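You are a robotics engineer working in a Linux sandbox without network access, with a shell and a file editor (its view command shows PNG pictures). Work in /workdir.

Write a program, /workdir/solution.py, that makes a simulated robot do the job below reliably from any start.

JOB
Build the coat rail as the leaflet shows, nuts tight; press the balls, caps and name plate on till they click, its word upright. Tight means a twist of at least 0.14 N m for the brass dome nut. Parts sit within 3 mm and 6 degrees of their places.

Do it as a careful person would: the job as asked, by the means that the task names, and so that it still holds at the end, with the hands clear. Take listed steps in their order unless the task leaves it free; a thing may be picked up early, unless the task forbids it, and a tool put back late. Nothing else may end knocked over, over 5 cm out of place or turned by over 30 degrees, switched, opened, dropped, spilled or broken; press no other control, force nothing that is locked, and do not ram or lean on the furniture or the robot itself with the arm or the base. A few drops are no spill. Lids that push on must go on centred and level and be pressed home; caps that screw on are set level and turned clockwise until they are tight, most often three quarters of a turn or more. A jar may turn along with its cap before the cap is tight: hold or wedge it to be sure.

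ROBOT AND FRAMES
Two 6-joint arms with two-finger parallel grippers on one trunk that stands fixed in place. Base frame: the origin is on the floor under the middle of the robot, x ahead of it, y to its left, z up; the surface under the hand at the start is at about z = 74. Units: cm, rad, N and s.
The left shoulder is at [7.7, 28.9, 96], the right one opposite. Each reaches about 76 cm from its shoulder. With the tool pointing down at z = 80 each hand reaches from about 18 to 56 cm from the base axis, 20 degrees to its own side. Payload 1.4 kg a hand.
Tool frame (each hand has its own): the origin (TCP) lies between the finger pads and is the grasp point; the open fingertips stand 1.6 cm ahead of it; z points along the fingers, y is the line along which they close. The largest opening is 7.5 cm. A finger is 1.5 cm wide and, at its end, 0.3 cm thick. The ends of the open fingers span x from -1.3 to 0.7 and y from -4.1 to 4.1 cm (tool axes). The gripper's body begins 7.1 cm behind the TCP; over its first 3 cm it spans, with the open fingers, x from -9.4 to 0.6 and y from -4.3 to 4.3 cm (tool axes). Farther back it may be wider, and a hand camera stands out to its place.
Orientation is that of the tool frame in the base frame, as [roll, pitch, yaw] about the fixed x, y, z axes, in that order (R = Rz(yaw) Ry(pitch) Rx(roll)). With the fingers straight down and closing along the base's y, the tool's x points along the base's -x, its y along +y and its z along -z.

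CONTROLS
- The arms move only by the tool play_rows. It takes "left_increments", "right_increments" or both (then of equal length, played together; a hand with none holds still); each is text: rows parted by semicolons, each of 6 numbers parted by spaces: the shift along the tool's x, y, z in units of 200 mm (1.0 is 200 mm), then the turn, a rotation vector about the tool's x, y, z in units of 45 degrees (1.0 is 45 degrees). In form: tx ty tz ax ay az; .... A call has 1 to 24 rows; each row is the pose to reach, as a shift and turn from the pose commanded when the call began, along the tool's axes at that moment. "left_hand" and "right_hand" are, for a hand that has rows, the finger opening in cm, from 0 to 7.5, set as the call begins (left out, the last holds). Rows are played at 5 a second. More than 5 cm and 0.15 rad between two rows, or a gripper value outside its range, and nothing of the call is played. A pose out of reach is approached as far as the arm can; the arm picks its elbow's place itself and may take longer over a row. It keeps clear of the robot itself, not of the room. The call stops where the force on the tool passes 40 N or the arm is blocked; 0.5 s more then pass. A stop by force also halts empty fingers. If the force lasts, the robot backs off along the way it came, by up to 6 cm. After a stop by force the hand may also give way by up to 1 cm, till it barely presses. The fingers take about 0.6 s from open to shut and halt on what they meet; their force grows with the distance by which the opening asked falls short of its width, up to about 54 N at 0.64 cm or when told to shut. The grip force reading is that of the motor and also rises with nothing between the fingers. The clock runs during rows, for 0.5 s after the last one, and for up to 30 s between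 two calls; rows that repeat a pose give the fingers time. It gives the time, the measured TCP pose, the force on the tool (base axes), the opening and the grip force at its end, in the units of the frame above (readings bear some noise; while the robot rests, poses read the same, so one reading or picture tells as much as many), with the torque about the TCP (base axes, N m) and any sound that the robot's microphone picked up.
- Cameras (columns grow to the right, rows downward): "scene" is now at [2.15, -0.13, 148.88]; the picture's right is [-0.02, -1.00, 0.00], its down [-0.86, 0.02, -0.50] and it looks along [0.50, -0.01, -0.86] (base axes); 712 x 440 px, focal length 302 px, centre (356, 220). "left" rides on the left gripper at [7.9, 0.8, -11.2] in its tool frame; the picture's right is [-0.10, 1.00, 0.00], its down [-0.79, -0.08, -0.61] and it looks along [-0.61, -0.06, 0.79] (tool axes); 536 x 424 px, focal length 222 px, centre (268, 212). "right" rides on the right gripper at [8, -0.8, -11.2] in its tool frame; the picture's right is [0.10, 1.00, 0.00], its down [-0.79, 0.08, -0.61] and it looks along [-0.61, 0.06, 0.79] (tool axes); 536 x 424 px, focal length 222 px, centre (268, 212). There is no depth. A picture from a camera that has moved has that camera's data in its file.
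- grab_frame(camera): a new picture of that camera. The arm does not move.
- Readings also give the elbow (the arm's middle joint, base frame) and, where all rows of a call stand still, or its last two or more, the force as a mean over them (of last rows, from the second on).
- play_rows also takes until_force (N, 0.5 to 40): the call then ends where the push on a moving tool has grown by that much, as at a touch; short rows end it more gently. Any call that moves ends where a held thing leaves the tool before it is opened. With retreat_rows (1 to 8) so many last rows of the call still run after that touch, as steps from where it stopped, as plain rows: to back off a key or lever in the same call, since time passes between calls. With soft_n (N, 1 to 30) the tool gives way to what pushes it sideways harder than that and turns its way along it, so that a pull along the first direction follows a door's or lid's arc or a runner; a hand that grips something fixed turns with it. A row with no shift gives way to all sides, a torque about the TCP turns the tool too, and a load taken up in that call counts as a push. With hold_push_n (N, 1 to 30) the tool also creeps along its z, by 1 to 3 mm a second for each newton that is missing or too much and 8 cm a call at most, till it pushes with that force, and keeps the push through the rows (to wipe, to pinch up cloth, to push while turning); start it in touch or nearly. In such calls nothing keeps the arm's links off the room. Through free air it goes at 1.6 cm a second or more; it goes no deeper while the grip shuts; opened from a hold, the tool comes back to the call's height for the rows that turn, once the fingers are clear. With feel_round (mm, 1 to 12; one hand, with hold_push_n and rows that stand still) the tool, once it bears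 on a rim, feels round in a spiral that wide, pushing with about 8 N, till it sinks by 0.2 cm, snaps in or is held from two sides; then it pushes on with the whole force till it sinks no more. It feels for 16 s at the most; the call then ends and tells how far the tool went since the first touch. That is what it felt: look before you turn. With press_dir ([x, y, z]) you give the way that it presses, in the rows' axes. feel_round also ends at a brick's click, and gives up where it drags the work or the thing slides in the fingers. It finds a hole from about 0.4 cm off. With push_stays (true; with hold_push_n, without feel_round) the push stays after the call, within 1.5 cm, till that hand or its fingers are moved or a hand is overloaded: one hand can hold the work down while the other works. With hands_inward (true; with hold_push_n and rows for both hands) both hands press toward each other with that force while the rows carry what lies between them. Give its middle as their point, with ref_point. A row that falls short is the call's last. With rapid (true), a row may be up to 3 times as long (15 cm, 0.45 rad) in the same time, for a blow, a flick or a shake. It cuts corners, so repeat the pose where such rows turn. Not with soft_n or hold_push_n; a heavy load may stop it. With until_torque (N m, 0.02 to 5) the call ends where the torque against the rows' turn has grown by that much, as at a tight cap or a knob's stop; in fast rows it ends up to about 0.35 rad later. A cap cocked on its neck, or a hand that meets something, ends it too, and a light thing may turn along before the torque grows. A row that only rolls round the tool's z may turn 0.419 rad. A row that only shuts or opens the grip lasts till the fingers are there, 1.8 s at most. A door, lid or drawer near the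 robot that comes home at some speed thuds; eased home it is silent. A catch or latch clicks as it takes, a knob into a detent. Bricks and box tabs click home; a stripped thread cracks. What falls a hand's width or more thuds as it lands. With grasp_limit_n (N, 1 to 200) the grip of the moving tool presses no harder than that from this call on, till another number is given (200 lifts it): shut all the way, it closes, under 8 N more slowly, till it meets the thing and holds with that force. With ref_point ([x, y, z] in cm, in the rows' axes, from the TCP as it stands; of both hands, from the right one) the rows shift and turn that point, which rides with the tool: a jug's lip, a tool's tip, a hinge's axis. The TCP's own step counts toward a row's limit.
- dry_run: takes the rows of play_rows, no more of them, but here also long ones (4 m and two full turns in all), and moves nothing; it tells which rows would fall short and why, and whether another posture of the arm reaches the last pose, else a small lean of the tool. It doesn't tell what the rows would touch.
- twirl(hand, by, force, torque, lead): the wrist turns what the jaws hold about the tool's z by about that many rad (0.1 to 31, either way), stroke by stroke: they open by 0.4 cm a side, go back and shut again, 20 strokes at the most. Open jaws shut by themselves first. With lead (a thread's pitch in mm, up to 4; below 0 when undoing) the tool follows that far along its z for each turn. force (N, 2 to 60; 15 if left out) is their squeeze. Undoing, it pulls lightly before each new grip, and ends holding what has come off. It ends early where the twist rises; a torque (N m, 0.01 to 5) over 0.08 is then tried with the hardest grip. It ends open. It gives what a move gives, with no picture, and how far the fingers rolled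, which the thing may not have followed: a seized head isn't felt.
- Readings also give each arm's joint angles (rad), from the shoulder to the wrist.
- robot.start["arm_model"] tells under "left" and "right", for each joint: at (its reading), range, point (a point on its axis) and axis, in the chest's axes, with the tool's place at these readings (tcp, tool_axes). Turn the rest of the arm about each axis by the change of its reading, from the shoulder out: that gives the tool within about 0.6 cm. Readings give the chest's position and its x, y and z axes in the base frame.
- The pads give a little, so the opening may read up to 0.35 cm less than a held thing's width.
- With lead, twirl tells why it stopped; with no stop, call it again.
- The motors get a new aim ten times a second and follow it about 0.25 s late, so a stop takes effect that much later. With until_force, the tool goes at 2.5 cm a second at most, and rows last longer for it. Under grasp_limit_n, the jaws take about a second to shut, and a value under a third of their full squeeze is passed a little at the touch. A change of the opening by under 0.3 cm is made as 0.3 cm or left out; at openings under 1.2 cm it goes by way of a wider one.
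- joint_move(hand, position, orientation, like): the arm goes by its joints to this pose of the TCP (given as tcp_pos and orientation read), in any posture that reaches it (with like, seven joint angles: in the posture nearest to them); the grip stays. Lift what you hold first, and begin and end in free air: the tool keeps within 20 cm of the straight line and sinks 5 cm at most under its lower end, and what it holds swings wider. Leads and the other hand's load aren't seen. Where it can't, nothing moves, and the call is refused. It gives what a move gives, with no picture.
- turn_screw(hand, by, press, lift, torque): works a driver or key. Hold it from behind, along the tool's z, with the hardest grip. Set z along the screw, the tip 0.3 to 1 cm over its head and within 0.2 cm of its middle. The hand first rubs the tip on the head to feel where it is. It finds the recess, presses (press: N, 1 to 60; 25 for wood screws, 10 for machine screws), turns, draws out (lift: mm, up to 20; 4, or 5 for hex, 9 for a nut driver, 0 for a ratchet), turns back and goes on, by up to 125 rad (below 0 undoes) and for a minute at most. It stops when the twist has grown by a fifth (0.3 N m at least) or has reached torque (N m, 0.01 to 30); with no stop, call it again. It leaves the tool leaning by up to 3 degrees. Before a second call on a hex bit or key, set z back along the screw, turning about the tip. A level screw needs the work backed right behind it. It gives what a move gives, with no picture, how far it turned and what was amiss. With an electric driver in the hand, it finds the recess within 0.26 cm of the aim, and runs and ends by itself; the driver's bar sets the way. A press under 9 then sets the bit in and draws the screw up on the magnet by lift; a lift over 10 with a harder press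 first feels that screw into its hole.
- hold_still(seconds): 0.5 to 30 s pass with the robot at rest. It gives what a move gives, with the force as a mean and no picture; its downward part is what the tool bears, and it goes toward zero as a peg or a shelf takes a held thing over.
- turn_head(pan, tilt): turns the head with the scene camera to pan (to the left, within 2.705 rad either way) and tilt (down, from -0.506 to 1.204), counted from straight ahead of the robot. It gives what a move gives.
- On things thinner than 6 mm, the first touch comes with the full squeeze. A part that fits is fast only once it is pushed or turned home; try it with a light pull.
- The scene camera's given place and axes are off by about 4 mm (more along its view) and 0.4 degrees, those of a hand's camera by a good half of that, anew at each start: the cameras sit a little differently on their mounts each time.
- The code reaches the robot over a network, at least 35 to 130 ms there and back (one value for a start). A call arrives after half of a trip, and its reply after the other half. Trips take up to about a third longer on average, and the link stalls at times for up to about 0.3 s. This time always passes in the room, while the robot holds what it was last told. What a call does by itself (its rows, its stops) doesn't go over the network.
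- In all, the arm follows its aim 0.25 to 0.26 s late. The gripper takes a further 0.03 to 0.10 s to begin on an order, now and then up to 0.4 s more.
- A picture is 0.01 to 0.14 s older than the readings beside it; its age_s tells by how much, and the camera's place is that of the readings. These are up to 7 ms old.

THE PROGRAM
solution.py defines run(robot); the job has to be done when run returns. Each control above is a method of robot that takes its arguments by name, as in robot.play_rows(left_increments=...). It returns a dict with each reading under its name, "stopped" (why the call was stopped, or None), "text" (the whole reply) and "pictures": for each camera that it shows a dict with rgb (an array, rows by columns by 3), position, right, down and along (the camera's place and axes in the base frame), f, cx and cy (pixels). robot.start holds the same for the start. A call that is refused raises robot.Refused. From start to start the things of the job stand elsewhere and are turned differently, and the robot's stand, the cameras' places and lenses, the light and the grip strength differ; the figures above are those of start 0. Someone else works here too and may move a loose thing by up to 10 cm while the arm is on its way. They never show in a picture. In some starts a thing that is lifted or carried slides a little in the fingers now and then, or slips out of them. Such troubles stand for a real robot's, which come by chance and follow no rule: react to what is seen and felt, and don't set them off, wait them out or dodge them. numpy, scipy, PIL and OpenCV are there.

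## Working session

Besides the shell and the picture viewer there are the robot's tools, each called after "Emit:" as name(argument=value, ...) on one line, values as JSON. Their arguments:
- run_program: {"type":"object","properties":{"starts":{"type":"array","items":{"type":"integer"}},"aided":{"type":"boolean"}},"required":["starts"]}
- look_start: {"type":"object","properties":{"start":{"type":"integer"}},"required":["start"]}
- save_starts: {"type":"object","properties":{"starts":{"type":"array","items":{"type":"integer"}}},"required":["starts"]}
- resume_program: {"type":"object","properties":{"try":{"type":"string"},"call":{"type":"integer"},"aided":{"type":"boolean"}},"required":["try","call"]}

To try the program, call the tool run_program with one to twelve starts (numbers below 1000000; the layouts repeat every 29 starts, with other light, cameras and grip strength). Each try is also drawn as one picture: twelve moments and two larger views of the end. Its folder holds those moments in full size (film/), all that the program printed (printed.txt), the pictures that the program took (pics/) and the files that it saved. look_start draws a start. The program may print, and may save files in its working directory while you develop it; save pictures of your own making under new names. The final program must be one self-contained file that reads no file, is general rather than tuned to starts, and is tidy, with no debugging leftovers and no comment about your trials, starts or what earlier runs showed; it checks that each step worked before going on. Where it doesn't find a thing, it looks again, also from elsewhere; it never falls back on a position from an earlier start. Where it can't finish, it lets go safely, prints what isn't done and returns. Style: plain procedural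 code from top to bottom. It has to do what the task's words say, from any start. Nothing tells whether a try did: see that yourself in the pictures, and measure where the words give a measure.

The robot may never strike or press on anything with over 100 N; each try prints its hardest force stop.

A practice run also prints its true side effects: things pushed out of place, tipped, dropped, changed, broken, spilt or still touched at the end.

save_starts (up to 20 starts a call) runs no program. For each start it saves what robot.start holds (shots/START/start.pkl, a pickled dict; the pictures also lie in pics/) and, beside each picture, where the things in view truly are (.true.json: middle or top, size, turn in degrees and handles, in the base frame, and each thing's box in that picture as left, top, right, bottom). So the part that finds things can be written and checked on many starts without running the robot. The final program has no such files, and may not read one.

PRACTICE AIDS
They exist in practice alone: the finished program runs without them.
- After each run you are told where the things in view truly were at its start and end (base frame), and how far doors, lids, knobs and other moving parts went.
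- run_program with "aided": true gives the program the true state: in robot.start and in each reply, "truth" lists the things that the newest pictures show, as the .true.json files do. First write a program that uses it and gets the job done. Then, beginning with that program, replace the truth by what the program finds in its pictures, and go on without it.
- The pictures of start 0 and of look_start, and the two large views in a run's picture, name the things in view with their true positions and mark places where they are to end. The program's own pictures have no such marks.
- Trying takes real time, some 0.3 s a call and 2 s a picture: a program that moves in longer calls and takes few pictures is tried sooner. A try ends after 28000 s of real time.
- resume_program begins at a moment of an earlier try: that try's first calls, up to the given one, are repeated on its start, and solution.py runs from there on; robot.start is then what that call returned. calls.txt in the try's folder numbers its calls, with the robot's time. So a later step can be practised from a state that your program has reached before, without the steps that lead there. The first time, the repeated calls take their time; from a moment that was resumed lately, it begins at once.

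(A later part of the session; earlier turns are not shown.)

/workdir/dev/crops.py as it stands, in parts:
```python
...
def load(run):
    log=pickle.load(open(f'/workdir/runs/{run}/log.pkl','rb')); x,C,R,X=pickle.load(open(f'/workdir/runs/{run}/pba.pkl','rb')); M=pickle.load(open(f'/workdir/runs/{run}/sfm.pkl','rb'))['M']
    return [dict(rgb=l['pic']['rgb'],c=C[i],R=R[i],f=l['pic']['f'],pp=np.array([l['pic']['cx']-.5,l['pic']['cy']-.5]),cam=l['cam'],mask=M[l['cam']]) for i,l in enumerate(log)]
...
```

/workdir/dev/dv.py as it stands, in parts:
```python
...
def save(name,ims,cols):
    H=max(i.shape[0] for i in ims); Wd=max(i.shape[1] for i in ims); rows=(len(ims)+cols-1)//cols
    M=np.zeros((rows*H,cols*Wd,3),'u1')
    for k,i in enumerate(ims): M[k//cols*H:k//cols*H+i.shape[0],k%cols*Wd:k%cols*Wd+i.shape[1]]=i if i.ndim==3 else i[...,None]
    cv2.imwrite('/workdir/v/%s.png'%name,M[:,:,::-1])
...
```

View /workdir/v/a.png

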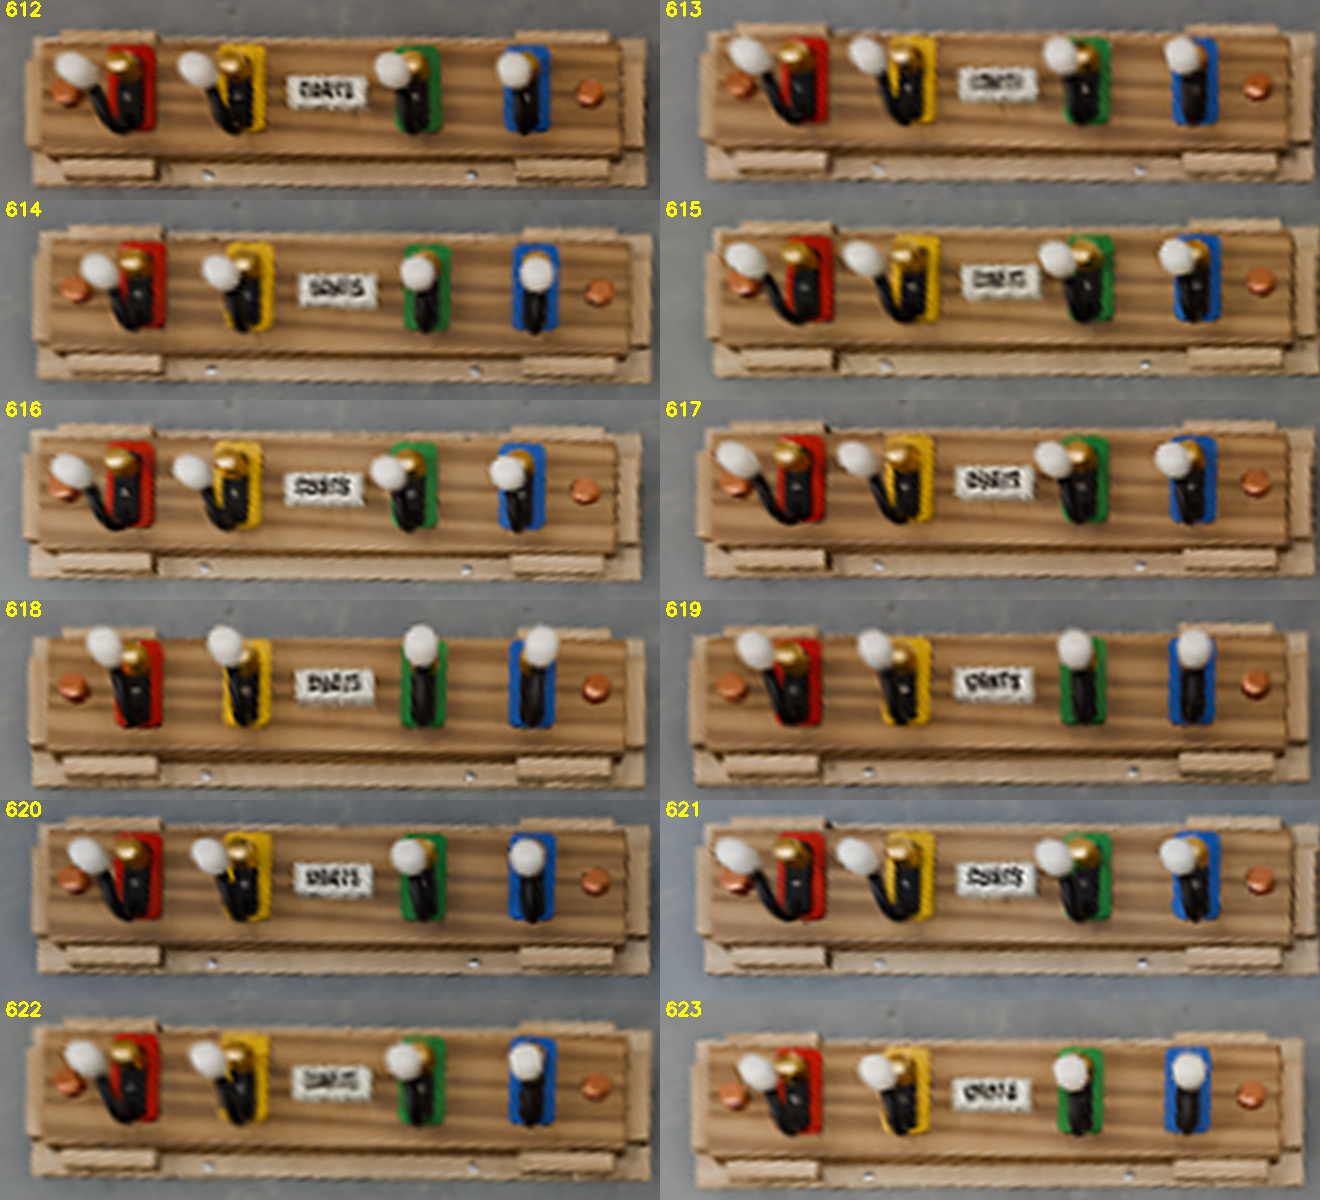

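Emit:
run_program(starts=[624,625,626,627,628,629,630,631,632,633,634,635], aided=false)

```text
start 624: the program ran to its end; ended at 5011 s after 4206 calls; force stops 0; side effects: none; picture: runs/054_start624/film.png
truly, at the start (base frame, cm): red back plate middle [25.3, 24.3, 75.7], turned -90.0 degrees; swan neck hook middle [57.1, 48.8, 77.3], turned 93.0 degrees; yellow back plate middle [25.3, 38.3, 75.7], turned -90.0 degrees; swan neck hook middle [28.9, 49.9, 77.3], turned 69.0 degrees; green back plate middle [25.3, 17.3, 75.7], turned -90.0 degrees; swan neck hook middle [39.4, 53.1, 77.3], turned 72.0 degrees; blue back plate middle [25.3, 31.3, 75.7], turned -90.0 degrees; swan neck hook middle [63.4, 53.8, 77.3], turned 98.0 degrees; brass dome nut middle [53.7, 11.3, 74.9], turned -41.0 degrees; white ball middle [31.4, 0.9, 75.0], turned 6.0 degrees; brass dome nut middle [57.3, -17.4, 74.9], turned 138.0 degrees; white ball middle [39.6, -27.0, 75.0], turned -119.0 degrees; brass dome nut middle [38.1, -19.2, 75.7], turned 26.0 degrees; white ball middle [57.0, -1.6, 75.0], turned 63.0 degrees; brass dome nut middle [25.3, 22.8, 76.7], turned 148.0 degrees; white ball middle [39.3, -5.5, 75.1], turned -176.0 degrees
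truly, at the end (base frame, cm): red back plate middle [44.6, 34.5, 76.8], turned -90.0 degrees; swan neck hook middle [43.1, 5.5, 80.3], turned -90.0 degrees; yellow back plate middle [44.6, 26.5, 76.8], turned -90.0 degrees; swan neck hook middle [43.1, 26.6, 80.3], turned -90.0 degrees; green back plate middle [44.6, 13.5, 76.8], turned -90.0 degrees; swan neck hook middle [43.1, 34.6, 80.3], turned -90.0 degrees; blue back plate middle [44.5, 5.5, 76.8], turned -91.0 degrees; swan neck hook middle [43.1, 13.5, 80.3], turned -89.0 degrees; brass dome nut middle [45.8, 26.5, 78.3], turned 44.0 degrees; white ball middle [41.5, 34.6, 84.0], turned 16.0 degrees; brass dome nut middle [45.8, 13.5, 78.3], turned -64.0 degrees; white ball middle [41.5, 13.5, 84.0], turned 41.0 degrees; brass dome nut middle [45.8, 5.5, 78.3], turned 128.0 degrees; white ball middle [41.5, 5.5, 84.0], turned 64.0 degrees; brass dome nut middle [45.8, 34.5, 78.3], turned 3.0 degrees; white ball middle [41.5, 26.6, 84.0], turned -80.0 degrees
The coat rail is built.

start 625: the program ran to its end; ended at 2554 s after 1589 calls; force stops 0; side effects: none; picture: runs/054_start625/film.png
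truly, at the start (base frame, cm): red back plate middle [31.2, 21.0, 75.7], turned -101.0 degrees; swan neck hook middle [42.7, 58.6, 77.3], turned 155.0 degrees; yellow back plate middle [33.9, 34.8, 75.7], turned -101.0 degrees; swan neck hook middle [59.2, 57.2, 77.3], turned 110.0 degrees; green back plate middle [29.9, 14.2, 75.7], turned -101.0 degrees; blue back plate middle [32.5, 27.9, 75.7], turned -101.0 degrees; swan neck hook middle [29.6, 55.4, 77.3], turned -162.0 degrees; brass dome nut middle [30.5, 15.3, 76.7], turned -10.0 degrees; white ball middle [57.9, 5.2, 75.0], turned 55.0 degrees; brass dome nut middle [27.3, -2.4, 74.9], turned -174.0 degrees; white ball middle [50.1, -1.9, 75.0], turned 115.0 degrees; brass dome nut middle [61.4, -12.8, 74.9], turned 98.0 degrees; white ball middle [33.3, 3.5, 75.0], turned -112.0 degrees; brass dome nut middle [36.2, -19.1, 75.7], turned 73.0 degrees; white ball middle [34.7, -23.6, 75.0], turned -114.0 degrees; copper cover cap middle [49.9, -17.4, 76.3], turned -91.0 degrees
truly, at the end (base frame, cm): red back plate middle [49.7, 39.6, 76.8], turned -90.0 degrees; swan neck hook middle [48.2, 31.5, 80.3], turned -90.0 degrees; yellow back plate middle [49.6, 31.6, 76.8], turned -90.0 degrees; swan neck hook middle [48.2, 39.6, 80.3], turned -90.0 degrees; green back plate middle [49.6, 18.6, 76.8], turned -90.0 degrees; swan neck hook middle [48.1, 10.6, 80.3], turned -91.0 degrees; blue back plate middle [49.7, 10.5, 76.8], turned -90.0 degrees; swan neck hook middle [48.2, 18.5, 80.3], turned -90.0 degrees; brass dome nut middle [50.8, 10.5, 78.3], turned 143.0 degrees; white ball middle [46.6, 39.6, 84.0], turned 66.0 degrees; brass dome nut middle [50.9, 39.5, 78.3], turned -73.0 degrees;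 white ball middle [46.6, 18.5, 84.0], turned 174.0 degrees; brass dome nut middle [50.9, 31.5, 78.3], turned -15.0 degrees; white ball middle [46.6, 31.5, 84.0], turned -141.0 degrees; brass dome nut middle [50.9, 18.5, 78.3], turned -156.0 degrees; white ball middle [46.5, 10.6, 84.0], turned -165.0 degrees
The coat rail is built.

start 626: the program ran to its end; ended at 2162 s after 1402 calls; force stops 0; side effects: none; picture: runs/054_start626/film.png
truly, at the start (base frame, cm): red back plate middle [34.6, 12.3, 75.7], turned -93.0 degrees; swan neck hook middle [55.2, 64.2, 77.3], turned -113.0 degrees; yellow back plate middle [35.3, 26.3, 75.7], turned -93.0 degrees; swan neck hook middle [32.2, 41.3, 77.3], turned -13.0 degrees; green back plate middle [34.2, 5.4, 75.7], turned -93.0 degrees; swan neck hook middle [39.7, 42.6, 77.3], turned 176.0 degrees; blue back plate middle [34.9, 19.3, 75.7], turned -93.0 degrees; swan neck hook middle [44.6, 51.1, 77.3], turned 99.0 degrees; brass dome nut middle [31.2, -7.3, 74.9], turned 155.0 degrees; white ball middle [26.5, -10.3, 75.0], turned -19.0 degrees; brass dome nut middle [43.6, -18.8, 75.7], turned -31.0 degrees; white ball middle [31.3, -17.0, 75.0], turned -155.0 degrees; brass dome nut middle [52.9, -9.7, 74.9], turned -11.0 degrees; white ball middle [43.2, -10.2, 75.0], turned 110.0 degrees; brass dome nut middle [24.5, 2.7, 74.9], turned -35.0 degrees; white ball middle [36.4, 2.5, 76.6], turned -75.0 degrees
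truly, at the end (base frame, cm): red back plate middle [49.6, 29.5, 76.8], turned -90.0 degrees; swan neck hook middle [48.2, 0.5, 80.3], turned -90.0 degrees; yellow back plate middle [49.7, 21.5, 76.8], turned -90.0 degrees; swan neck hook middle [48.2, 21.5, 80.3], turned -90.0 degrees; green back plate middle [49.6, 8.5, 76.8], turned -90.0 degrees; swan neck hook middle [48.1, 29.5, 80.3], turned -89.0 degrees; blue back plate middle [49.7, 0.5, 76.8], turned -90.0 degrees; swan neck hook middle [48.1, 8.5, 80.3], turned -90.0 degrees; brass dome nut middle [50.8, 8.5, 78.3], turned -106.0 degrees; white ball middle [46.5, 8.5, 84.0], turned 51.0 degrees; brass dome nut middle [50.8, 0.5, 78.3], turned 13.0 degrees; white ball middle [46.5, 0.5, 84.0], turned -105.0 degrees; brass dome nut middle [50.8, 21.5, 78.3], turned -128.0 degrees; white ball middle [46.5, 21.5, 84.0], turned 162.0 degrees; brass dome nut middle [50.8, 29.5, 78.3], turned 98.0 degrees; white ball middle [46.5, 29.5, 84.0], turned 23.0 degrees
The coat rail is built.

start 627: the program ran to its end; ended at 2373 s after 1493 calls; force stops 0; side effects: none; picture: runs/054_start627/film.png
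truly, at the start (base frame, cm): red back plate middle [29.2, 23.8, 75.7], turned -89.0 degrees; swan neck hook middle [53.8, 56.5, 77.3], turned 103.0 degrees; yellow back plate middle [29.0, 37.7, 75.7], turned -89.0 degrees; swan neck hook middle [29.1, 46.9, 77.3], turned -99.0 degrees; green back plate middle [29.2, 16.8, 75.7], turned -89.0 degrees; blue back plate middle [29.1, 30.7, 75.7], turned -89.0 degrees; brass dome nut middle [57.4, 2.5, 74.9], turned 169.0 degrees; white ball middle [50.9, -17.7, 75.9], turned 109.0 degrees; brass dome nut middle [36.9, -4.4, 75.7], turned -164.0 degrees; white ball middle [40.7, -24.1, 75.0], turned -74.0 degrees; brass dome nut middle [46.6, -23.3, 74.9], turned -24.0 degrees; white ball middle [40.4, -14.7, 75.9], turned -126.0 degrees; brass dome nut middle [21.4, 12.7, 75.1], turned 129.0 degrees; white ball middle [48.4, 0.4, 75.0], turned -91.0 degrees; copper cover cap middle [44.3, -16.1, 76.3], turned -90.0 degrees; copper cover cap middle [49.9, -4.9, 76.3], turned -90.0 degrees
truly, at the end (base frame, cm): red back plate middle [44.6, 39.5, 76.8], turned -90.0 degrees; swan neck hook middle [43.1, 31.5, 80.3], turned -90.0 degrees; yellow back plate middle [44.5, 31.5, 76.8], turned -90.0 degrees; swan neck hook middle [43.1, 39.5, 80.3], turned -90.0 degrees; green back plate middle [44.6, 18.5, 76.8], turned -90.0 degrees; swan neck hook middle [43.1, 10.5, 80.3], turned -89.0 degrees; blue back plate middle [44.6, 10.5, 76.8], turned -90.0 degrees; swan neck hook middle [43.0, 18.4, 80.3], turned -87.0 degrees; brass dome nut middle [45.8, 39.5, 78.3], turned 175.0 degrees; white ball middle [41.4, 18.3, 84.0], turned 99.0 degrees; brass dome nut middle [45.8, 18.5, 78.3], turned -113.0 degrees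; white ball middle [41.4, 10.5, 84.0], turned -165.0 degrees; white ball middle [41.5, 31.5, 84.0], turned -175.0 degrees; brass dome nut middle [45.8, 31.5, 78.3], turned -57.0 degrees; white ball middle [41.4, 39.5, 84.0], turned 0.0 degrees; copper cover cap middle [44.0, 5.8, 77.2], turned 68.0 degrees
The coat rail is built.

start 628: the program ran to its end; ended at 2436 s after 1547 calls; force stops 0; side effects: none; picture: runs/054_start628/film.png
truly, at the start (base frame, cm): red back plate middle [33.3, 18.2, 75.7], turned -81.0 degrees; swan neck hook middle [39.3, 56.8, 77.3], turned -13.0 degrees; yellow back plate middle [31.0, 32.0, 75.7], turned -81.0 degrees; swan neck hook middle [42.1, 49.1, 77.3], turned 101.0 degrees; green back plate middle [34.4, 11.3, 75.7], turned -81.0 degrees; swan neck hook middle [67.7, 40.0, 77.3], turned 6.0 degrees; blue back plate middle [32.1, 25.1, 75.7], turned -81.0 degrees; swan neck hook middle [29.9, 45.8, 77.3], turned 98.0 degrees; brass dome nut middle [27.5, -15.1, 74.9], turned -46.0 degrees; white ball middle [26.1, 0.3, 75.0], turned 150.0 degrees; brass dome nut middle [39.1, 15.0, 75.1], turned -161.0 degrees; white ball middle [58.5, -24.3, 75.9], turned 116.0 degrees; brass dome nut middle [54.2, -26.1, 75.7], turned -25.0 degrees; white ball middle [35.4, -3.3, 75.0], turned 76.0 degrees; brass dome nut middle [61.6, 3.4, 74.9], turned -91.0 degrees; white ball middle [37.4, 4.9, 75.0], turned -43.0 degrees
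truly, at the end (base frame, cm): red back plate middle [49.6, 29.5, 76.8], turned -90.0 degrees; swan neck hook middle [48.1, 0.5, 80.3], turned -90.0 degrees; yellow back plate middle [49.7, 21.5, 76.8], turned -90.0 degrees; swan neck hook middle [48.1, 21.5, 80.3], turned -91.0 degrees; green back plate middle [49.6, 8.5, 76.8], turned -90.0 degrees; swan neck hook middle [48.2, 29.5, 80.3], turned -90.0 degrees; blue back plate middle [49.6, 0.5, 76.8], turned -90.0 degrees; swan neck hook middle [48.1, 8.5, 80.3], turned -91.0 degrees; brass dome nut middle [50.8, 21.5, 78.3], turned 59.0 degrees; white ball middle [46.5, 8.6, 84.0], turned -150.0 degrees; brass dome nut middle [50.8, 29.5, 78.3], turned -17.0 degrees; white ball middle [46.5, 0.5, 84.0], turned -54.0 degrees; white ball middle [46.5, 21.5, 84.0], turned -144.0 degrees; white ball middle [46.5, 29.5, 84.0], turned 26.0 degrees; copper cover cap middle [49.0, -4.2, 77.2], turned 46.0 degrees; copper cover cap middle [49.0, 34.2, 77.2], turned -101.0 degrees
The coat rail is built.

start 629: the program ran to its end; ended at 4398 s after 2888 calls; force stops 0; side effects: none; picture: runs/054_start629/film.png
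truly, at the start (base frame, cm): red back plate middle [48.1, 15.3, 75.7], turned -80.0 degrees; swan neck hook middle [68.4, 43.3, 77.3], turned -66.0 degrees; yellow back plate middle [45.7, 29.1, 75.7], turned -80.0 degrees; swan neck hook middle [52.8, 47.3, 77.3], turned -81.0 degrees; green back plate middle [49.4, 8.4, 75.7], turned -80.0 degrees; swan neck hook middle [52.5, 40.8, 77.3], turned -89.0 degrees; blue back plate middle [46.9, 22.2, 75.7], turned -80.0 degrees; swan neck hook middle [45.2, 51.8, 77.3], turned -8.0 degrees; brass dome nut middle [47.7, -2.6, 74.9], turned 154.0 degrees; white ball middle [69.9, -34.2, 75.0], turned 80.0 degrees; brass dome nut middle [46.8, -31.2, 74.9], turned -100.0 degrees; white ball middle [57.3, -10.8, 75.0], turned 53.0 degrees; brass dome nut middle [43.2, -8.0, 74.9], turned 133.0 degrees; white ball middle [75.2, -15.7, 75.0], turned 144.0 degrees; brass dome nut middle [51.2, -33.8, 74.9], turned 0.0 degrees; white ball middle [51.2, -30.0, 75.0], turned -165.0 degrees
truly, at the end (base frame, cm): red back plate middle [64.7, 29.5, 76.8], turned -90.0 degrees; swan neck hook middle [63.1, 29.5, 80.3], turned -87.0 degrees; yellow back plate middle [64.7, 21.5, 76.8], turned -91.0 degrees; swan neck hook middle [63.2, 8.5, 80.3], turned -88.0 degrees; green back plate middle [64.7, 8.5, 76.8], turned -90.0 degrees; swan neck hook middle [63.2, 21.5, 80.3], turned -89.0 degrees; blue back plate middle [64.7, 0.5, 76.8], turned -89.0 degrees; swan neck hook middle [63.2, 0.5, 80.3], turned -90.0 degrees; brass dome nut middle [65.9, 29.5, 78.3], turned 131.0 degrees; white ball middle [61.6, 21.5, 84.0], turned 60.0 degrees; brass dome nut middle [65.9, 8.5, 78.3], turned -54.0 degrees; white ball middle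 [61.5, 29.4, 84.0], turned 94.0 degrees; brass dome nut middle [65.9, 21.5, 78.3], turned -140.0 degrees; white ball middle [61.6, 8.4, 84.0], turned -172.0 degrees; brass dome nut middle [65.9, 0.5, 78.3], turned 46.0 degrees; white ball middle [61.5, 0.5, 84.0], turned 164.0 degrees
The coat rail is built.

start 630: the program ran to its end; ended at 2482 s after 1598 calls; force stops 0; side effects: none; picture: runs/054_start630/film.png
truly, at the start (base frame, cm): red back plate middle [34.6, 22.2, 75.7], turned -93.0 degrees; yellow back plate middle [35.4, 36.1, 75.7], turned -93.0 degrees; swan neck hook middle [76.5, 41.6, 77.3], turned -77.0 degrees; green back plate middle [34.2, 15.2, 75.7], turned -93.0 degrees; swan neck hook middle [41.5, 57.8, 77.3], turned 175.0 degrees; blue back plate middle [35.0, 29.1, 75.7], turned -93.0 degrees; swan neck hook middle [61.8, 64.0, 77.3], turned 1.0 degrees; brass dome nut middle [41.0, 12.6, 74.9], turned -51.0 degrees; white ball middle [60.7, -23.0, 75.0], turned -177.0 degrees; brass dome nut middle [49.1, -1.1, 75.0], turned -148.0 degrees; white ball middle [66.6, 0.0, 75.0], turned -42.0 degrees; brass dome nut middle [35.8, -18.6, 74.9], turned 107.0 degrees; white ball middle [56.4, -8.1, 76.0], turned -40.0 degrees; brass dome nut middle [44.7, 28.1, 74.9], turned 131.0 degrees; white ball middle [35.5, 0.2, 75.0], turned 125.0 degrees; copper cover cap middle [54.3, -16.1, 76.3], turned -90.0 degrees
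truly, at the end (base frame, cm): red back plate middle [54.7, 39.5, 76.8], turned -92.0 degrees; swan neck hook middle [53.1, 10.5, 80.3], turned -90.0 degrees; yellow back plate middle [54.7, 31.6, 76.8], turned -90.0 degrees; swan neck hook middle [53.1, 18.5, 80.3], turned -90.0 degrees; green back plate middle [54.7, 18.5, 76.8], turned -90.0 degrees; swan neck hook middle [53.1, 39.5, 80.3], turned -89.0 degrees; blue back plate middle [54.7, 10.5, 76.8], turned -90.0 degrees; swan neck hook middle [53.1, 31.6, 80.3], turned -90.0 degrees; brass dome nut middle [55.9, 31.5, 78.3], turned 26.0 degrees; white ball middle [51.5, 10.5, 84.0], turned 160.0 degrees; white ball middle [51.5, 31.6, 84.0], turned 90.0 degrees; white ball middle [51.5, 18.5, 84.0], turned -125.0 degrees; brass dome nut middle [55.9, 39.5, 78.3], turned -157.0 degrees; white ball middle [51.5, 39.5, 84.0], turned -174.0 degrees; copper cover cap middle [54.1, 5.8, 77.2], turned -49.0 degrees; copper cover cap middle [54.1, 44.2, 77.2], turned -112.0 degrees
The coat rail is built.

start 631: the program ran to its end; ended at 2882 s after 1724 calls; force stops 0; side effects: none; picture: runs/054_start631/film.png
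truly, at the start (base frame, cm): red back plate middle [30.3, 15.9, 75.7], turned -86.0 degrees; swan neck hook middle [58.1, 37.5, 77.3], turned -115.0 degrees; yellow back plate middle [29.4, 29.8, 75.7], turned -86.0 degrees; swan neck hook middle [43.3, 45.4, 77.3], turned -47.0 degrees; green back plate middle [30.8, 8.9, 75.7], turned -86.0 degrees; swan neck hook middle [30.6, 40.0, 77.3], turned -135.0 degrees; blue back plate middle [29.9, 22.9, 75.7], turned -86.0 degrees; swan neck hook middle [55.9, 50.9, 77.3], turned -73.0 degrees; brass dome nut middle [31.3, -31.0, 74.9], turned -105.0 degrees; white ball middle [70.7, -27.6, 75.0], turned 134.0 degrees; brass dome nut middle [41.7, -14.8, 74.9], turned -29.0 degrees; white ball middle [36.7, -6.3, 75.0], turned 41.0 degrees; brass dome nut middle [46.9, -29.3, 76.1], turned -139.0 degrees; white ball middle [48.0, -15.2, 75.0], turned 81.0 degrees; brass dome nut middle [63.1, -16.5, 74.9], turned 98.0 degrees; white ball middle [57.8, -11.8, 75.0], turned 47.0 degrees
truly, at the end (base frame, cm): red back plate middle [49.7, 24.5, 76.8], turned -90.0 degrees; swan neck hook middle [48.2, 24.5, 80.3], turned -90.0 degrees; yellow back plate middle [49.6, 16.5, 76.8], turned -91.0 degrees; swan neck hook middle [48.2, 16.5, 80.3], turned -89.0 degrees; green back plate middle [49.6, 3.5, 76.8], turned -91.0 degrees; swan neck hook middle [48.1, 3.5, 80.3], turned -89.0 degrees; blue back plate middle [49.6, -4.5, 76.8], turned -90.0 degrees; swan neck hook middle [48.1, -4.5, 80.3], turned -89.0 degrees; brass dome nut middle [50.8, -4.5, 78.3], turned -6.0 degrees; white ball middle [46.5, 3.4, 84.0], turned -4.0 degrees; brass dome nut middle [50.8, 24.5, 78.3], turned -132.0 degrees; white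 ball middle [46.6, 24.5, 84.0], turned 111.0 degrees; brass dome nut middle [50.8, 3.5, 78.3], turned -70.0 degrees; white ball middle [46.5, 16.5, 84.0], turned 89.0 degrees; brass dome nut middle [50.8, 16.5, 78.3], turned 4.0 degrees; white ball middle [46.5, -4.6, 84.0], turned 63.0 degrees
The coat rail is built.

start 632: the program ran to its end; ended at 2424 s after 1468 calls; force stops 0; side effects: none; picture: runs/054_start632/film.png
truly, at the start (base frame, cm): red back plate middle [32.8, 24.6, 75.7], turned -88.0 degrees; swan neck hook middle [46.5, 55.4, 77.3], turned -159.0 degrees; yellow back plate middle [32.3, 38.6, 75.7], turned -88.0 degrees; swan neck hook middle [56.6, 61.6, 77.3], turned 72.0 degrees; green back plate middle [33.1, 17.6, 75.7], turned -88.0 degrees; swan neck hook middle [32.5, 50.8, 77.3], turned -142.0 degrees; blue back plate middle [32.6, 31.6, 75.7], turned -88.0 degrees; swan neck hook middle [59.2, 42.0, 77.3], turned -30.0 degrees; brass dome nut middle [34.1, -2.8, 74.8], turned 9.0 degrees; white ball middle [27.0, -14.1, 75.0], turned -62.0 degrees; brass dome nut middle [35.6, 13.8, 76.3], turned -176.0 degrees; white ball middle [37.4, 1.9, 75.0], turned -121.0 degrees; brass dome nut middle [46.6, -10.6, 75.7], turned 26.0 degrees; white ball middle [61.0, 0.7, 75.0], turned -107.0 degrees; brass dome nut middle [49.2, -23.5, 74.9], turned -134.0 degrees; white ball middle [63.2, -4.5, 75.0], turned 41.0 degrees
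truly, at the end (base frame, cm): red back plate middle [49.6, 39.5, 76.8], turned -90.0 degrees; swan neck hook middle [48.2, 39.6, 80.3], turned -90.0 degrees; yellow back plate middle [49.7, 31.5, 76.8], turned -90.0 degrees; swan neck hook middle [48.2, 18.6, 80.3], turned -89.0 degrees; green back plate middle [49.7, 18.5, 76.8], turned -90.0 degrees; swan neck hook middle [48.2, 31.5, 80.3], turned -90.0 degrees; blue back plate middle [49.7, 10.6, 76.8], turned -90.0 degrees; swan neck hook middle [48.2, 10.5, 80.3], turned -90.0 degrees; brass dome nut middle [50.9, 31.5, 78.3], turned -31.0 degrees; white ball middle [46.6, 10.5, 84.0], turned 9.0 degrees; brass dome nut middle [50.9, 39.5, 78.3], turned -71.0 degrees; white ball middle [46.6, 39.6, 84.0], turned -41.0 degrees; brass dome nut middle [50.9, 18.5, 78.3], turned 178.0 degrees; white ball middle [46.5, 31.5, 84.0], turned -127.0 degrees; brass dome nut middle [50.9, 10.5, 78.3], turned 54.0 degrees; white ball middle [46.6, 18.5, 84.0], turned 131.0 degrees
The coat rail is built.

start 633: the program ran to its end; ended at 2323 s after 1451 calls; force stops 0; side effects: none; picture: runs/054_start633/film.png
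truly, at the start (base frame, cm): red back plate middle [27.0, 24.9, 75.7], turned -97.0 degrees; swan neck hook middle [54.5, 36.4, 77.3], turned 176.0 degrees; yellow back plate middle [28.7, 38.8, 75.7], turned -97.0 degrees; swan neck hook middle [23.9, 53.7, 77.3], turned -174.0 degrees; green back plate middle [26.2, 17.9, 75.7], turned -97.0 degrees; swan neck hook middle [47.3, 52.9, 77.3], turned -99.0 degrees; blue back plate middle [27.9, 31.8, 75.7], turned -97.0 degrees; swan neck hook middle [43.6, 63.0, 77.3], turned -75.0 degrees; brass dome nut middle [28.4, -3.8, 74.9], turned 127.0 degrees; white ball middle [58.1, -15.2, 75.0], turned 27.0 degrees; brass dome nut middle [20.7, 6.7, 74.9], turned 8.0 degrees; white ball middle [46.8, -29.3, 75.0], turned -67.0 degrees; brass dome nut middle [26.7, -20.3, 74.9], turned -78.0 degrees; white ball middle [30.4, 23.0, 76.9], turned -143.0 degrees; brass dome nut middle [24.7, 23.0, 76.6], turned 180.0 degrees; white ball middle [54.6, -9.4, 75.0], turned 89.0 degrees
truly, at the end (base frame, cm): red back plate middle [44.6, 34.6, 76.8], turned -90.0 degrees; swan neck hook middle [43.1, 5.5, 80.3], turned -90.0 degrees; yellow back plate middle [44.6, 26.5, 76.8], turned -89.0 degrees; swan neck hook middle [43.1, 26.5, 80.3], turned -90.0 degrees; green back plate middle [44.6, 13.6, 76.8], turned -90.0 degrees; swan neck hook middle [43.1, 34.5, 80.3], turned -91.0 degrees; blue back plate middle [44.5, 5.6, 76.8], turned -90.0 degrees; swan neck hook middle [43.1, 13.5, 80.3], turned -90.0 degrees; brass dome nut middle [45.8, 13.5, 78.3], turned -7.0 degrees; white ball middle [41.5, 13.5, 84.0], turned 46.0 degrees; brass dome nut middle [45.8, 26.5, 78.3], turned 86.0 degrees; white ball middle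 [41.4, 5.5, 84.0], turned -67.0 degrees; brass dome nut middle [45.8, 5.5, 78.3], turned -7.0 degrees; white ball middle [41.5, 34.6, 84.0], turned -33.0 degrees; brass dome nut middle [45.8, 34.5, 78.3], turned 12.0 degrees; white ball middle [41.5, 26.5, 84.0], turned 50.0 degrees
The coat rail is built.

start 634: the program ran to its end; ended at 3001 s after 1841 calls; force stops 0; side effects: none; picture: runs/054_start634/film.png
truly, at the start (base frame, cm): red back plate middle [37.2, 28.7, 75.7], turned -96.0 degrees; swan neck hook middle [44.2, 64.8, 77.3], turned -100.0 degrees; yellow back plate middle [38.8, 42.6, 75.7], turned -97.0 degrees; green back plate middle [36.4, 21.7, 75.7], turned -97.0 degrees; swan neck hook middle [44.3, 54.7, 77.3], turned 62.0 degrees; blue back plate middle [38.0, 35.6, 75.7], turned -97.0 degrees; swan neck hook middle [61.4, 47.2, 77.3], turned -87.0 degrees; brass dome nut middle [39.5, 28.0, 76.7], turned 69.0 degrees; white ball middle [56.8, -4.9, 75.0], turned -95.0 degrees; brass dome nut middle [43.9, -29.5, 74.8], turned -45.0 degrees; white ball middle [32.2, 8.6, 75.0], turned 121.0 degrees; brass dome nut middle [55.7, -30.8, 74.9], turned 6.0 degrees; white ball middle [33.5, -15.0, 75.0], turned 90.0 degrees; brass dome nut middle [68.4, -13.6, 74.9], turned 30.0 degrees; white ball middle [45.9, -4.7, 75.0], turned 5.0 degrees; copper cover cap middle [52.3, -24.0, 76.3], turned -97.0 degrees
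truly, at the end (base frame, cm): red back plate middle [54.7, 34.5, 76.8], turned -90.0 degrees; swan neck hook middle [53.1, 5.5, 80.3], turned -90.0 degrees; yellow back plate middle [54.7, 26.5, 76.8], turned -90.0 degrees; swan neck hook middle [53.2, 13.5, 80.3], turned -90.0 degrees; green back plate middle [54.7, 13.5, 76.8], turned -90.0 degrees; swan neck hook middle [53.1, 26.5, 80.3], turned -90.0 degrees; blue back plate middle [54.7, 5.6, 76.8], turned -90.0 degrees; swan neck hook middle [53.1, 34.5, 80.3], turned -90.0 degrees; brass dome nut middle [55.8, 26.5, 78.3], turned 114.0 degrees; white ball middle [51.6, 13.5, 84.0], turned -105.0 degrees; brass dome nut middle [55.8, 5.5, 78.3], turned 124.0 degrees; white ball middle [51.5, 34.5, 84.0], turned -119.0 degrees; brass dome nut middle [55.8, 13.5, 78.3], turned -30.0 degrees; white ball middle [51.5, 5.5, 84.0], turned 93.0 degrees; brass dome nut middle [55.8, 34.5, 78.3], turned 145.0 degrees; white ball middle [51.5, 26.5, 84.0], turned 6.0 degrees
The coat rail is built.

start 635: the program ran to its end; ended at 2409 s after 1504 calls; force stops 0; side effects: none; picture: runs/054_start635/film.png
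truly, at the start (base frame, cm): red back plate middle [30.3, 13.1, 75.7], turned -92.0 degrees; swan neck hook middle [37.1, 45.2, 77.3], turned -124.0 degrees; yellow back plate middle [30.8, 27.1, 75.7], turned -92.0 degrees; swan neck hook middle [56.6, 20.7, 77.3], turned -15.0 degrees; green back plate middle [30.0, 6.1, 75.7], turned -92.0 degrees; swan neck hook middle [56.2, 37.0, 77.3], turned -52.0 degrees; blue back plate middle [30.5, 20.1, 75.7], turned -92.0 degrees; swan neck hook middle [56.5, 46.6, 77.3], turned 124.0 degrees; brass dome nut middle [48.0, -32.3, 75.7], turned -91.0 degrees; white ball middle [56.6, 0.9, 75.0], turned 135.0 degrees; brass dome nut middle [32.9, -7.5, 74.9], turned 25.0 degrees; white ball middle [56.2, -30.4, 75.0], turned -144.0 degrees; brass dome nut middle [40.6, -25.5, 76.1], turned -2.0 degrees; white ball middle [28.2, -16.7, 75.0], turned 79.0 degrees; brass dome nut middle [43.2, -14.8, 74.9], turned 161.0 degrees; white ball middle [27.0, -3.3, 75.0], turned 67.0 degrees
truly, at the end (base frame, cm): red back plate middle [44.7, 24.4, 76.8], turned -90.0 degrees; swan neck hook middle [43.2, 16.5, 80.3], turned -90.0 degrees; yellow back plate middle [44.6, 16.4, 76.8], turned -90.0 degrees; swan neck hook middle [43.1, -4.6, 80.3], turned -89.0 degrees; green back plate middle [44.6, 3.5, 76.8], turned -90.0 degrees; swan neck hook middle [43.2, 24.5, 80.3], turned -90.0 degrees; blue back plate middle [44.7, -4.6, 76.8], turned -89.0 degrees; swan neck hook middle [43.1, 3.5, 80.3], turned -90.0 degrees; brass dome nut middle [45.8, -4.6, 78.3], turned -122.0 degrees; white ball middle [41.5, -4.6, 84.0], turned -176.0 degrees; brass dome nut middle [45.8, 24.4, 78.3], turned -123.0 degrees; white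 ball middle [41.5, 3.5, 84.0], turned -94.0 degrees; brass dome nut middle [45.8, 3.4, 78.3], turned 10.0 degrees; white ball middle [41.6, 16.5, 84.0], turned 179.0 degrees; brass dome nut middle [45.8, 16.4, 78.3], turned 114.0 degrees; white ball middle [41.6, 24.5, 84.0], turned 127.0 degrees
The coat rail is built.
```

```bash
cd /workdir; cmp solution.py dev/final_053.py && echo same; wc solution.py; ls runs | tail -30; ls runs/054_start624 | head; ls runs/054_start624/film; ls runs/054_start624/pics | tail -8
```

```text
same
  2439  15523 117385 solution.py
052_start606
052_start607
052_start608
052_start609
052_start610
052_start611
053_start612
053_start613
053_start614
053_start615
053_start616
053_start617
053_start618
053_start619
053_start620
053_start621
053_start622
053_start623
054_start624
054_start625
054_start626
054_start627
054_start628
054_start629
054_start630
054_start631
054_start632
054_start633
054_start634
054_start635
calls.txt
film
film.png
pics
printed.txt
solution.py
00_0s.png
01_176s.png
02_592s.png
03_882s.png
04_1537s.png
05_2155s.png
06_2743s.png
07_3358s.png
08_4140s.png
09_4427s.png
10_4727s.png
11_5011s.png
987_left.json
987_left.png
989_left.json
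989_left.png
995_left.json
995_left.png
999_left.json
999_left.png
```

```bash
cd /workdir; cat > /tmp/chk54.py <<'EOF'
import glob, json, os, re
import numpy as np, cv2
from PIL import Image
C={624:(44,20),625:(49,25),626:(49,15),627:(44,25),628:(49,15),629:(64,15),630:(54,25),631:(49,10),632:(49,25),633:(44,20),634:(54,20),635:(44,10)}
def num(p): return int(os.path.basename(p).split('_')[0])
d='runs/054_start624'
ps=sorted(glob.glob(d+'/pics/*.json'),key=num)
print(ps[-6:]); print(open(ps[-1]).read())
for s in C:
    print(s, open(f'runs/054_start{s}/printed.txt').read().strip()[-200:], Image.open(sorted(glob.glob(f'runs/054_start{s}/film/*.png'))[-1]).size)
EOF
python3 /tmp/chk54.py
```

```text
['runs/054_start624/pics/4247_left.json', 'runs/054_start624/pics/4249_left.json', 'runs/054_start624/pics/4251_left.json', 'runs/054_start624/pics/4270_left.json', 'runs/054_start624/pics/4272_left.json', 'runs/054_start624/pics/4274_left.json']
{"position": [31.51, 20.54, 87.39], "right": [0.0324, 0.9943, -0.1015], "down": [0.1381, 0.0961, 0.9858], "along": [0.9899, -0.046, -0.1343], "f": 222.2, "cx": 268.0, "cy": 212.0, "age_s": 0.033}
624 The coat rail is built. (640, 400)
625 The coat rail is built. (640, 400)
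626 The coat rail is built. (640, 400)
627 The coat rail is built. (640, 400)
628 The coat rail is built. (640, 400)
629 The coat rail is built. (640, 400)
630 The coat rail is built. (640, 400)
631 The coat rail is built. (640, 400)
632 The coat rail is built. (640, 400)
633 The coat rail is built. (640, 400)
634 The coat rail is built. (640, 400)
635 The coat rail is built. (640, 400)
```

View /workdir/runs/054_start624/film.png

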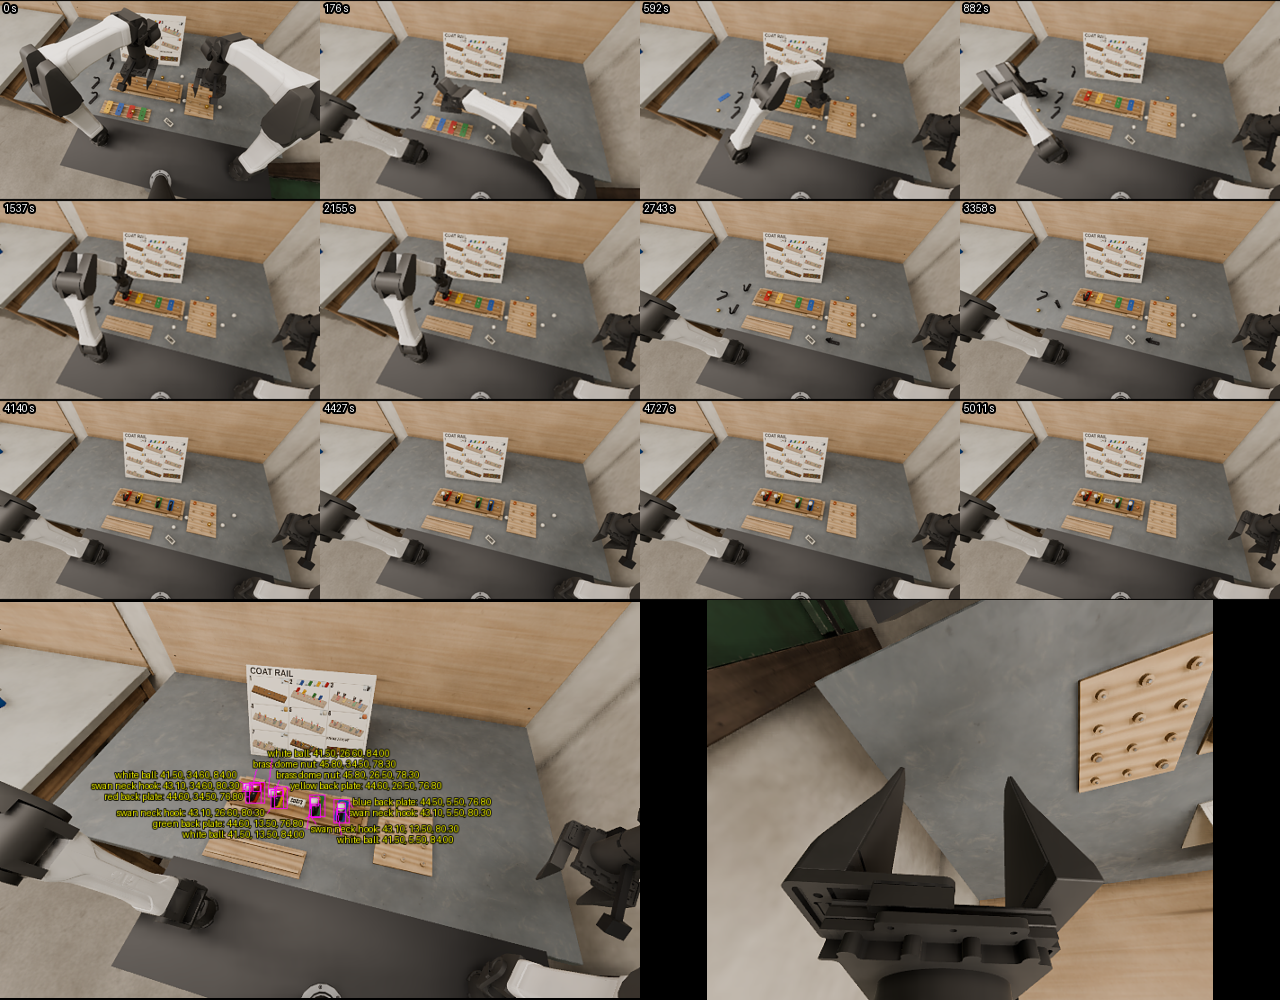

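```bash
cd /workdir; cat > /tmp/chk54.py <<'EOF'
import glob, json, os, re
import numpy as np, cv2
from PIL import Image
C={624:(44,20),625:(49,25),626:(49,15),627:(44,25),628:(49,15),629:(64,15),630:(54,25),631:(49,10),632:(49,25),633:(44,20),634:(54,20),635:(44,10)}
def num(p): return int(os.path.basename(p).split('_')[0])
def rect(img,j,c,hx,hy,z,k,sc=1.0):
    xs=c[0]+hx-np.arange(int(2*hx*k))/k; ys=c[1]+hy-np.arange(int(2*hy*k))/k
    X,Y=np.meshgrid(xs,ys,indexing='ij')
    P=np.stack([X,Y,np.full_like(X,z)],-1)-np.array(j['position'])
    a=P@np.array(j['along']); a=np.maximum(a,1e-3)
    u=(j['cx']+j['f']*(P@np.array(j['right']))/a)*sc; v=(j['cy']+j['f']*(P@np.array(j['down']))/a)*sc
    return cv2.remap(img,u.astype('f4'),v.astype('f4'),cv2.INTER_CUBIC)
tiles=[]
for s,c in C.items():
    d=f'runs/054_start{s}'
    ps=sorted(glob.glob(d+'/pics/*.json'),key=num)
    sc=[p for p in ps if 'scene' in p]; hp=[p for p in ps if 'scene' not in p]
    film=np.array(Image.open(sorted(glob.glob(d+'/film/*.png'))[-1]).convert('RGB'))
    a=rect(film,json.load(open(sc[-1])),c,10,24,77,9,640/712)
    p=hp[-1]
    b=rect(np.array(Image.open(p[:-5]+'.png').convert('RGB')),json.load(open(p)),c,6,7,77,15)
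    t=np.hstack([a,b[:a.shape[0]]]).copy()
    cv2.putText(t,str(s),(3,16),0,0.6,(255,255,0),2)
    tiles.append(t)
out=np.vstack([np.hstack(tiles[i:i+2]) for i in range(0,12,2)])
Image.fromarray(out).save('v/a.png'); print(out.shape)
EOF
python3 /tmp/chk54.py; head -20 runs/054_start624/calls.txt | cut -c1-250; grep -il thud runs/05[34]_start*/calls.txt
```

```text
(1080, 1284, 3)
1 3.8 s play_rows
2 6.1 s play_rows
3 7.2 s turn_head
4 8.3 s hold_still
5 8.3 s grab_frame
6 18.1 s play_rows
7 18.1 s grab_frame
8 20.5 s play_rows
9 20.5 s grab_frame
10 22.5 s play_rows
11 22.6 s grab_frame
12 24.7 s play_rows
13 24.8 s grab_frame
14 27.6 s play_rows
15 27.6 s grab_frame
16 29.8 s play_rows
17 29.8 s grab_frame
18 32.0 s play_rows
19 32.0 s grab_frame
20 34.4 s play_rows
```

View /workdir/v/a.png

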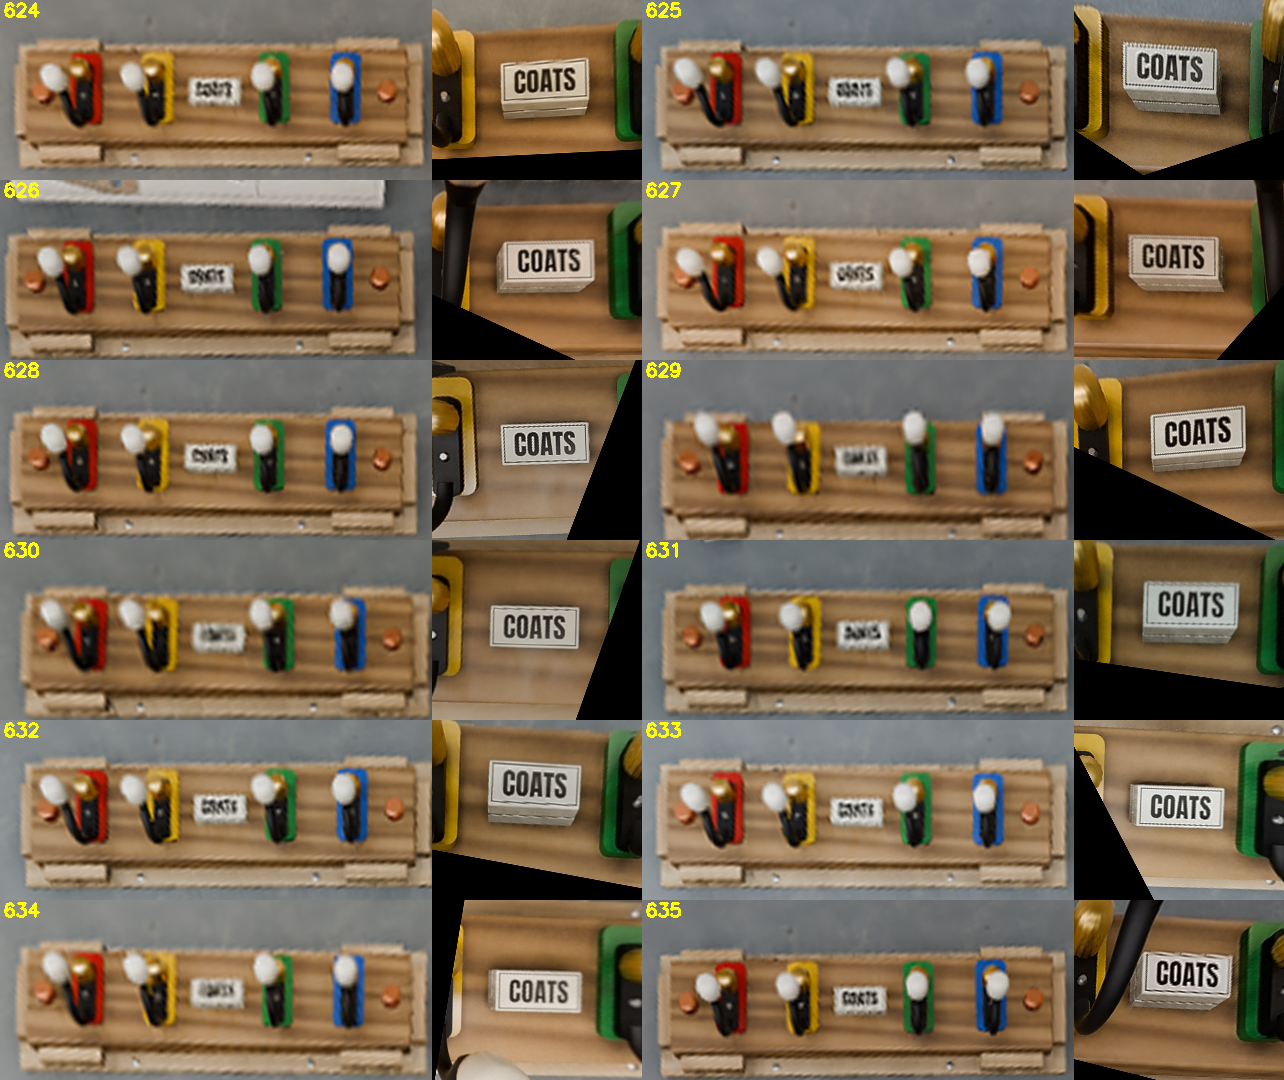

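```bash
cd /workdir; cat > /tmp/mis.py <<'EOF'
import glob, json, os, sys
import numpy as np, cv2
from PIL import Image
def num(p): return int(os.path.basename(p).split('_')[0])
for d in sorted(glob.glob('runs/05[34]_start*')):
    ps=sorted(glob.glob(d+'/pics/*_scene.json'),key=num)
    L=open(d+'/calls.txt').read().split('\n')
    L=[l for l in L if l.strip()]
    al={tuple(np.round(json.load(open(p))['along'],2)) for p in ps}
    print(d[5:],len(ps),len(al),L[-1])
EOF
python3 /tmp/mis.py; cut -d' ' -f4- runs/054_start624/calls.txt | sort | uniq -c | sort -rn | head
```

```text
053_start612 24 2 1487 2378.7 s play_rows
053_start613 26 2 1517 2338.6 s play_rows
053_start614 23 2 1450 2277.7 s play_rows
053_start615 21 2 1428 2162.7 s play_rows
053_start616 25 2 1522 2450.9 s play_rows
053_start617 24 2 1511 2379.1 s play_rows
053_start618 24 2 2667 3900.2 s play_rows
053_start619 23 2 2157 3186.2 s play_rows
053_start620 23 2 1600 2556.9 s play_rows
053_start621 22 2 1347 2075.4 s play_rows
053_start622 26 2 1665 2555.3 s play_rows
053_start623 23 2 1523 2354.3 s play_rows
054_start624 34 2 4206 5010.9 s play_rows
054_start625 24 2 1589 2553.6 s play_rows
054_start626 21 2 1402 2161.7 s play_rows
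054_start627 23 2 1493 2373.1 s play_rows
054_start628 24 2 1547 2435.8 s play_rows
054_start629 38 2 2888 4398.2 s play_rows
054_start630 24 2 1598 2482.0 s play_rows
054_start631 24 2 1724 2882.2 s play_rows
054_start632 22 2 1468 2423.6 s play_rows
054_start633 23 2 1451 2323.1 s play_rows
054_start634 26 2 1841 3001.4 s play_rows
054_start635 25 2 1504 2408.6 s play_rows
   3469 play_rows
    735 grab_frame
      1 turn_head
      1 hold_still
```

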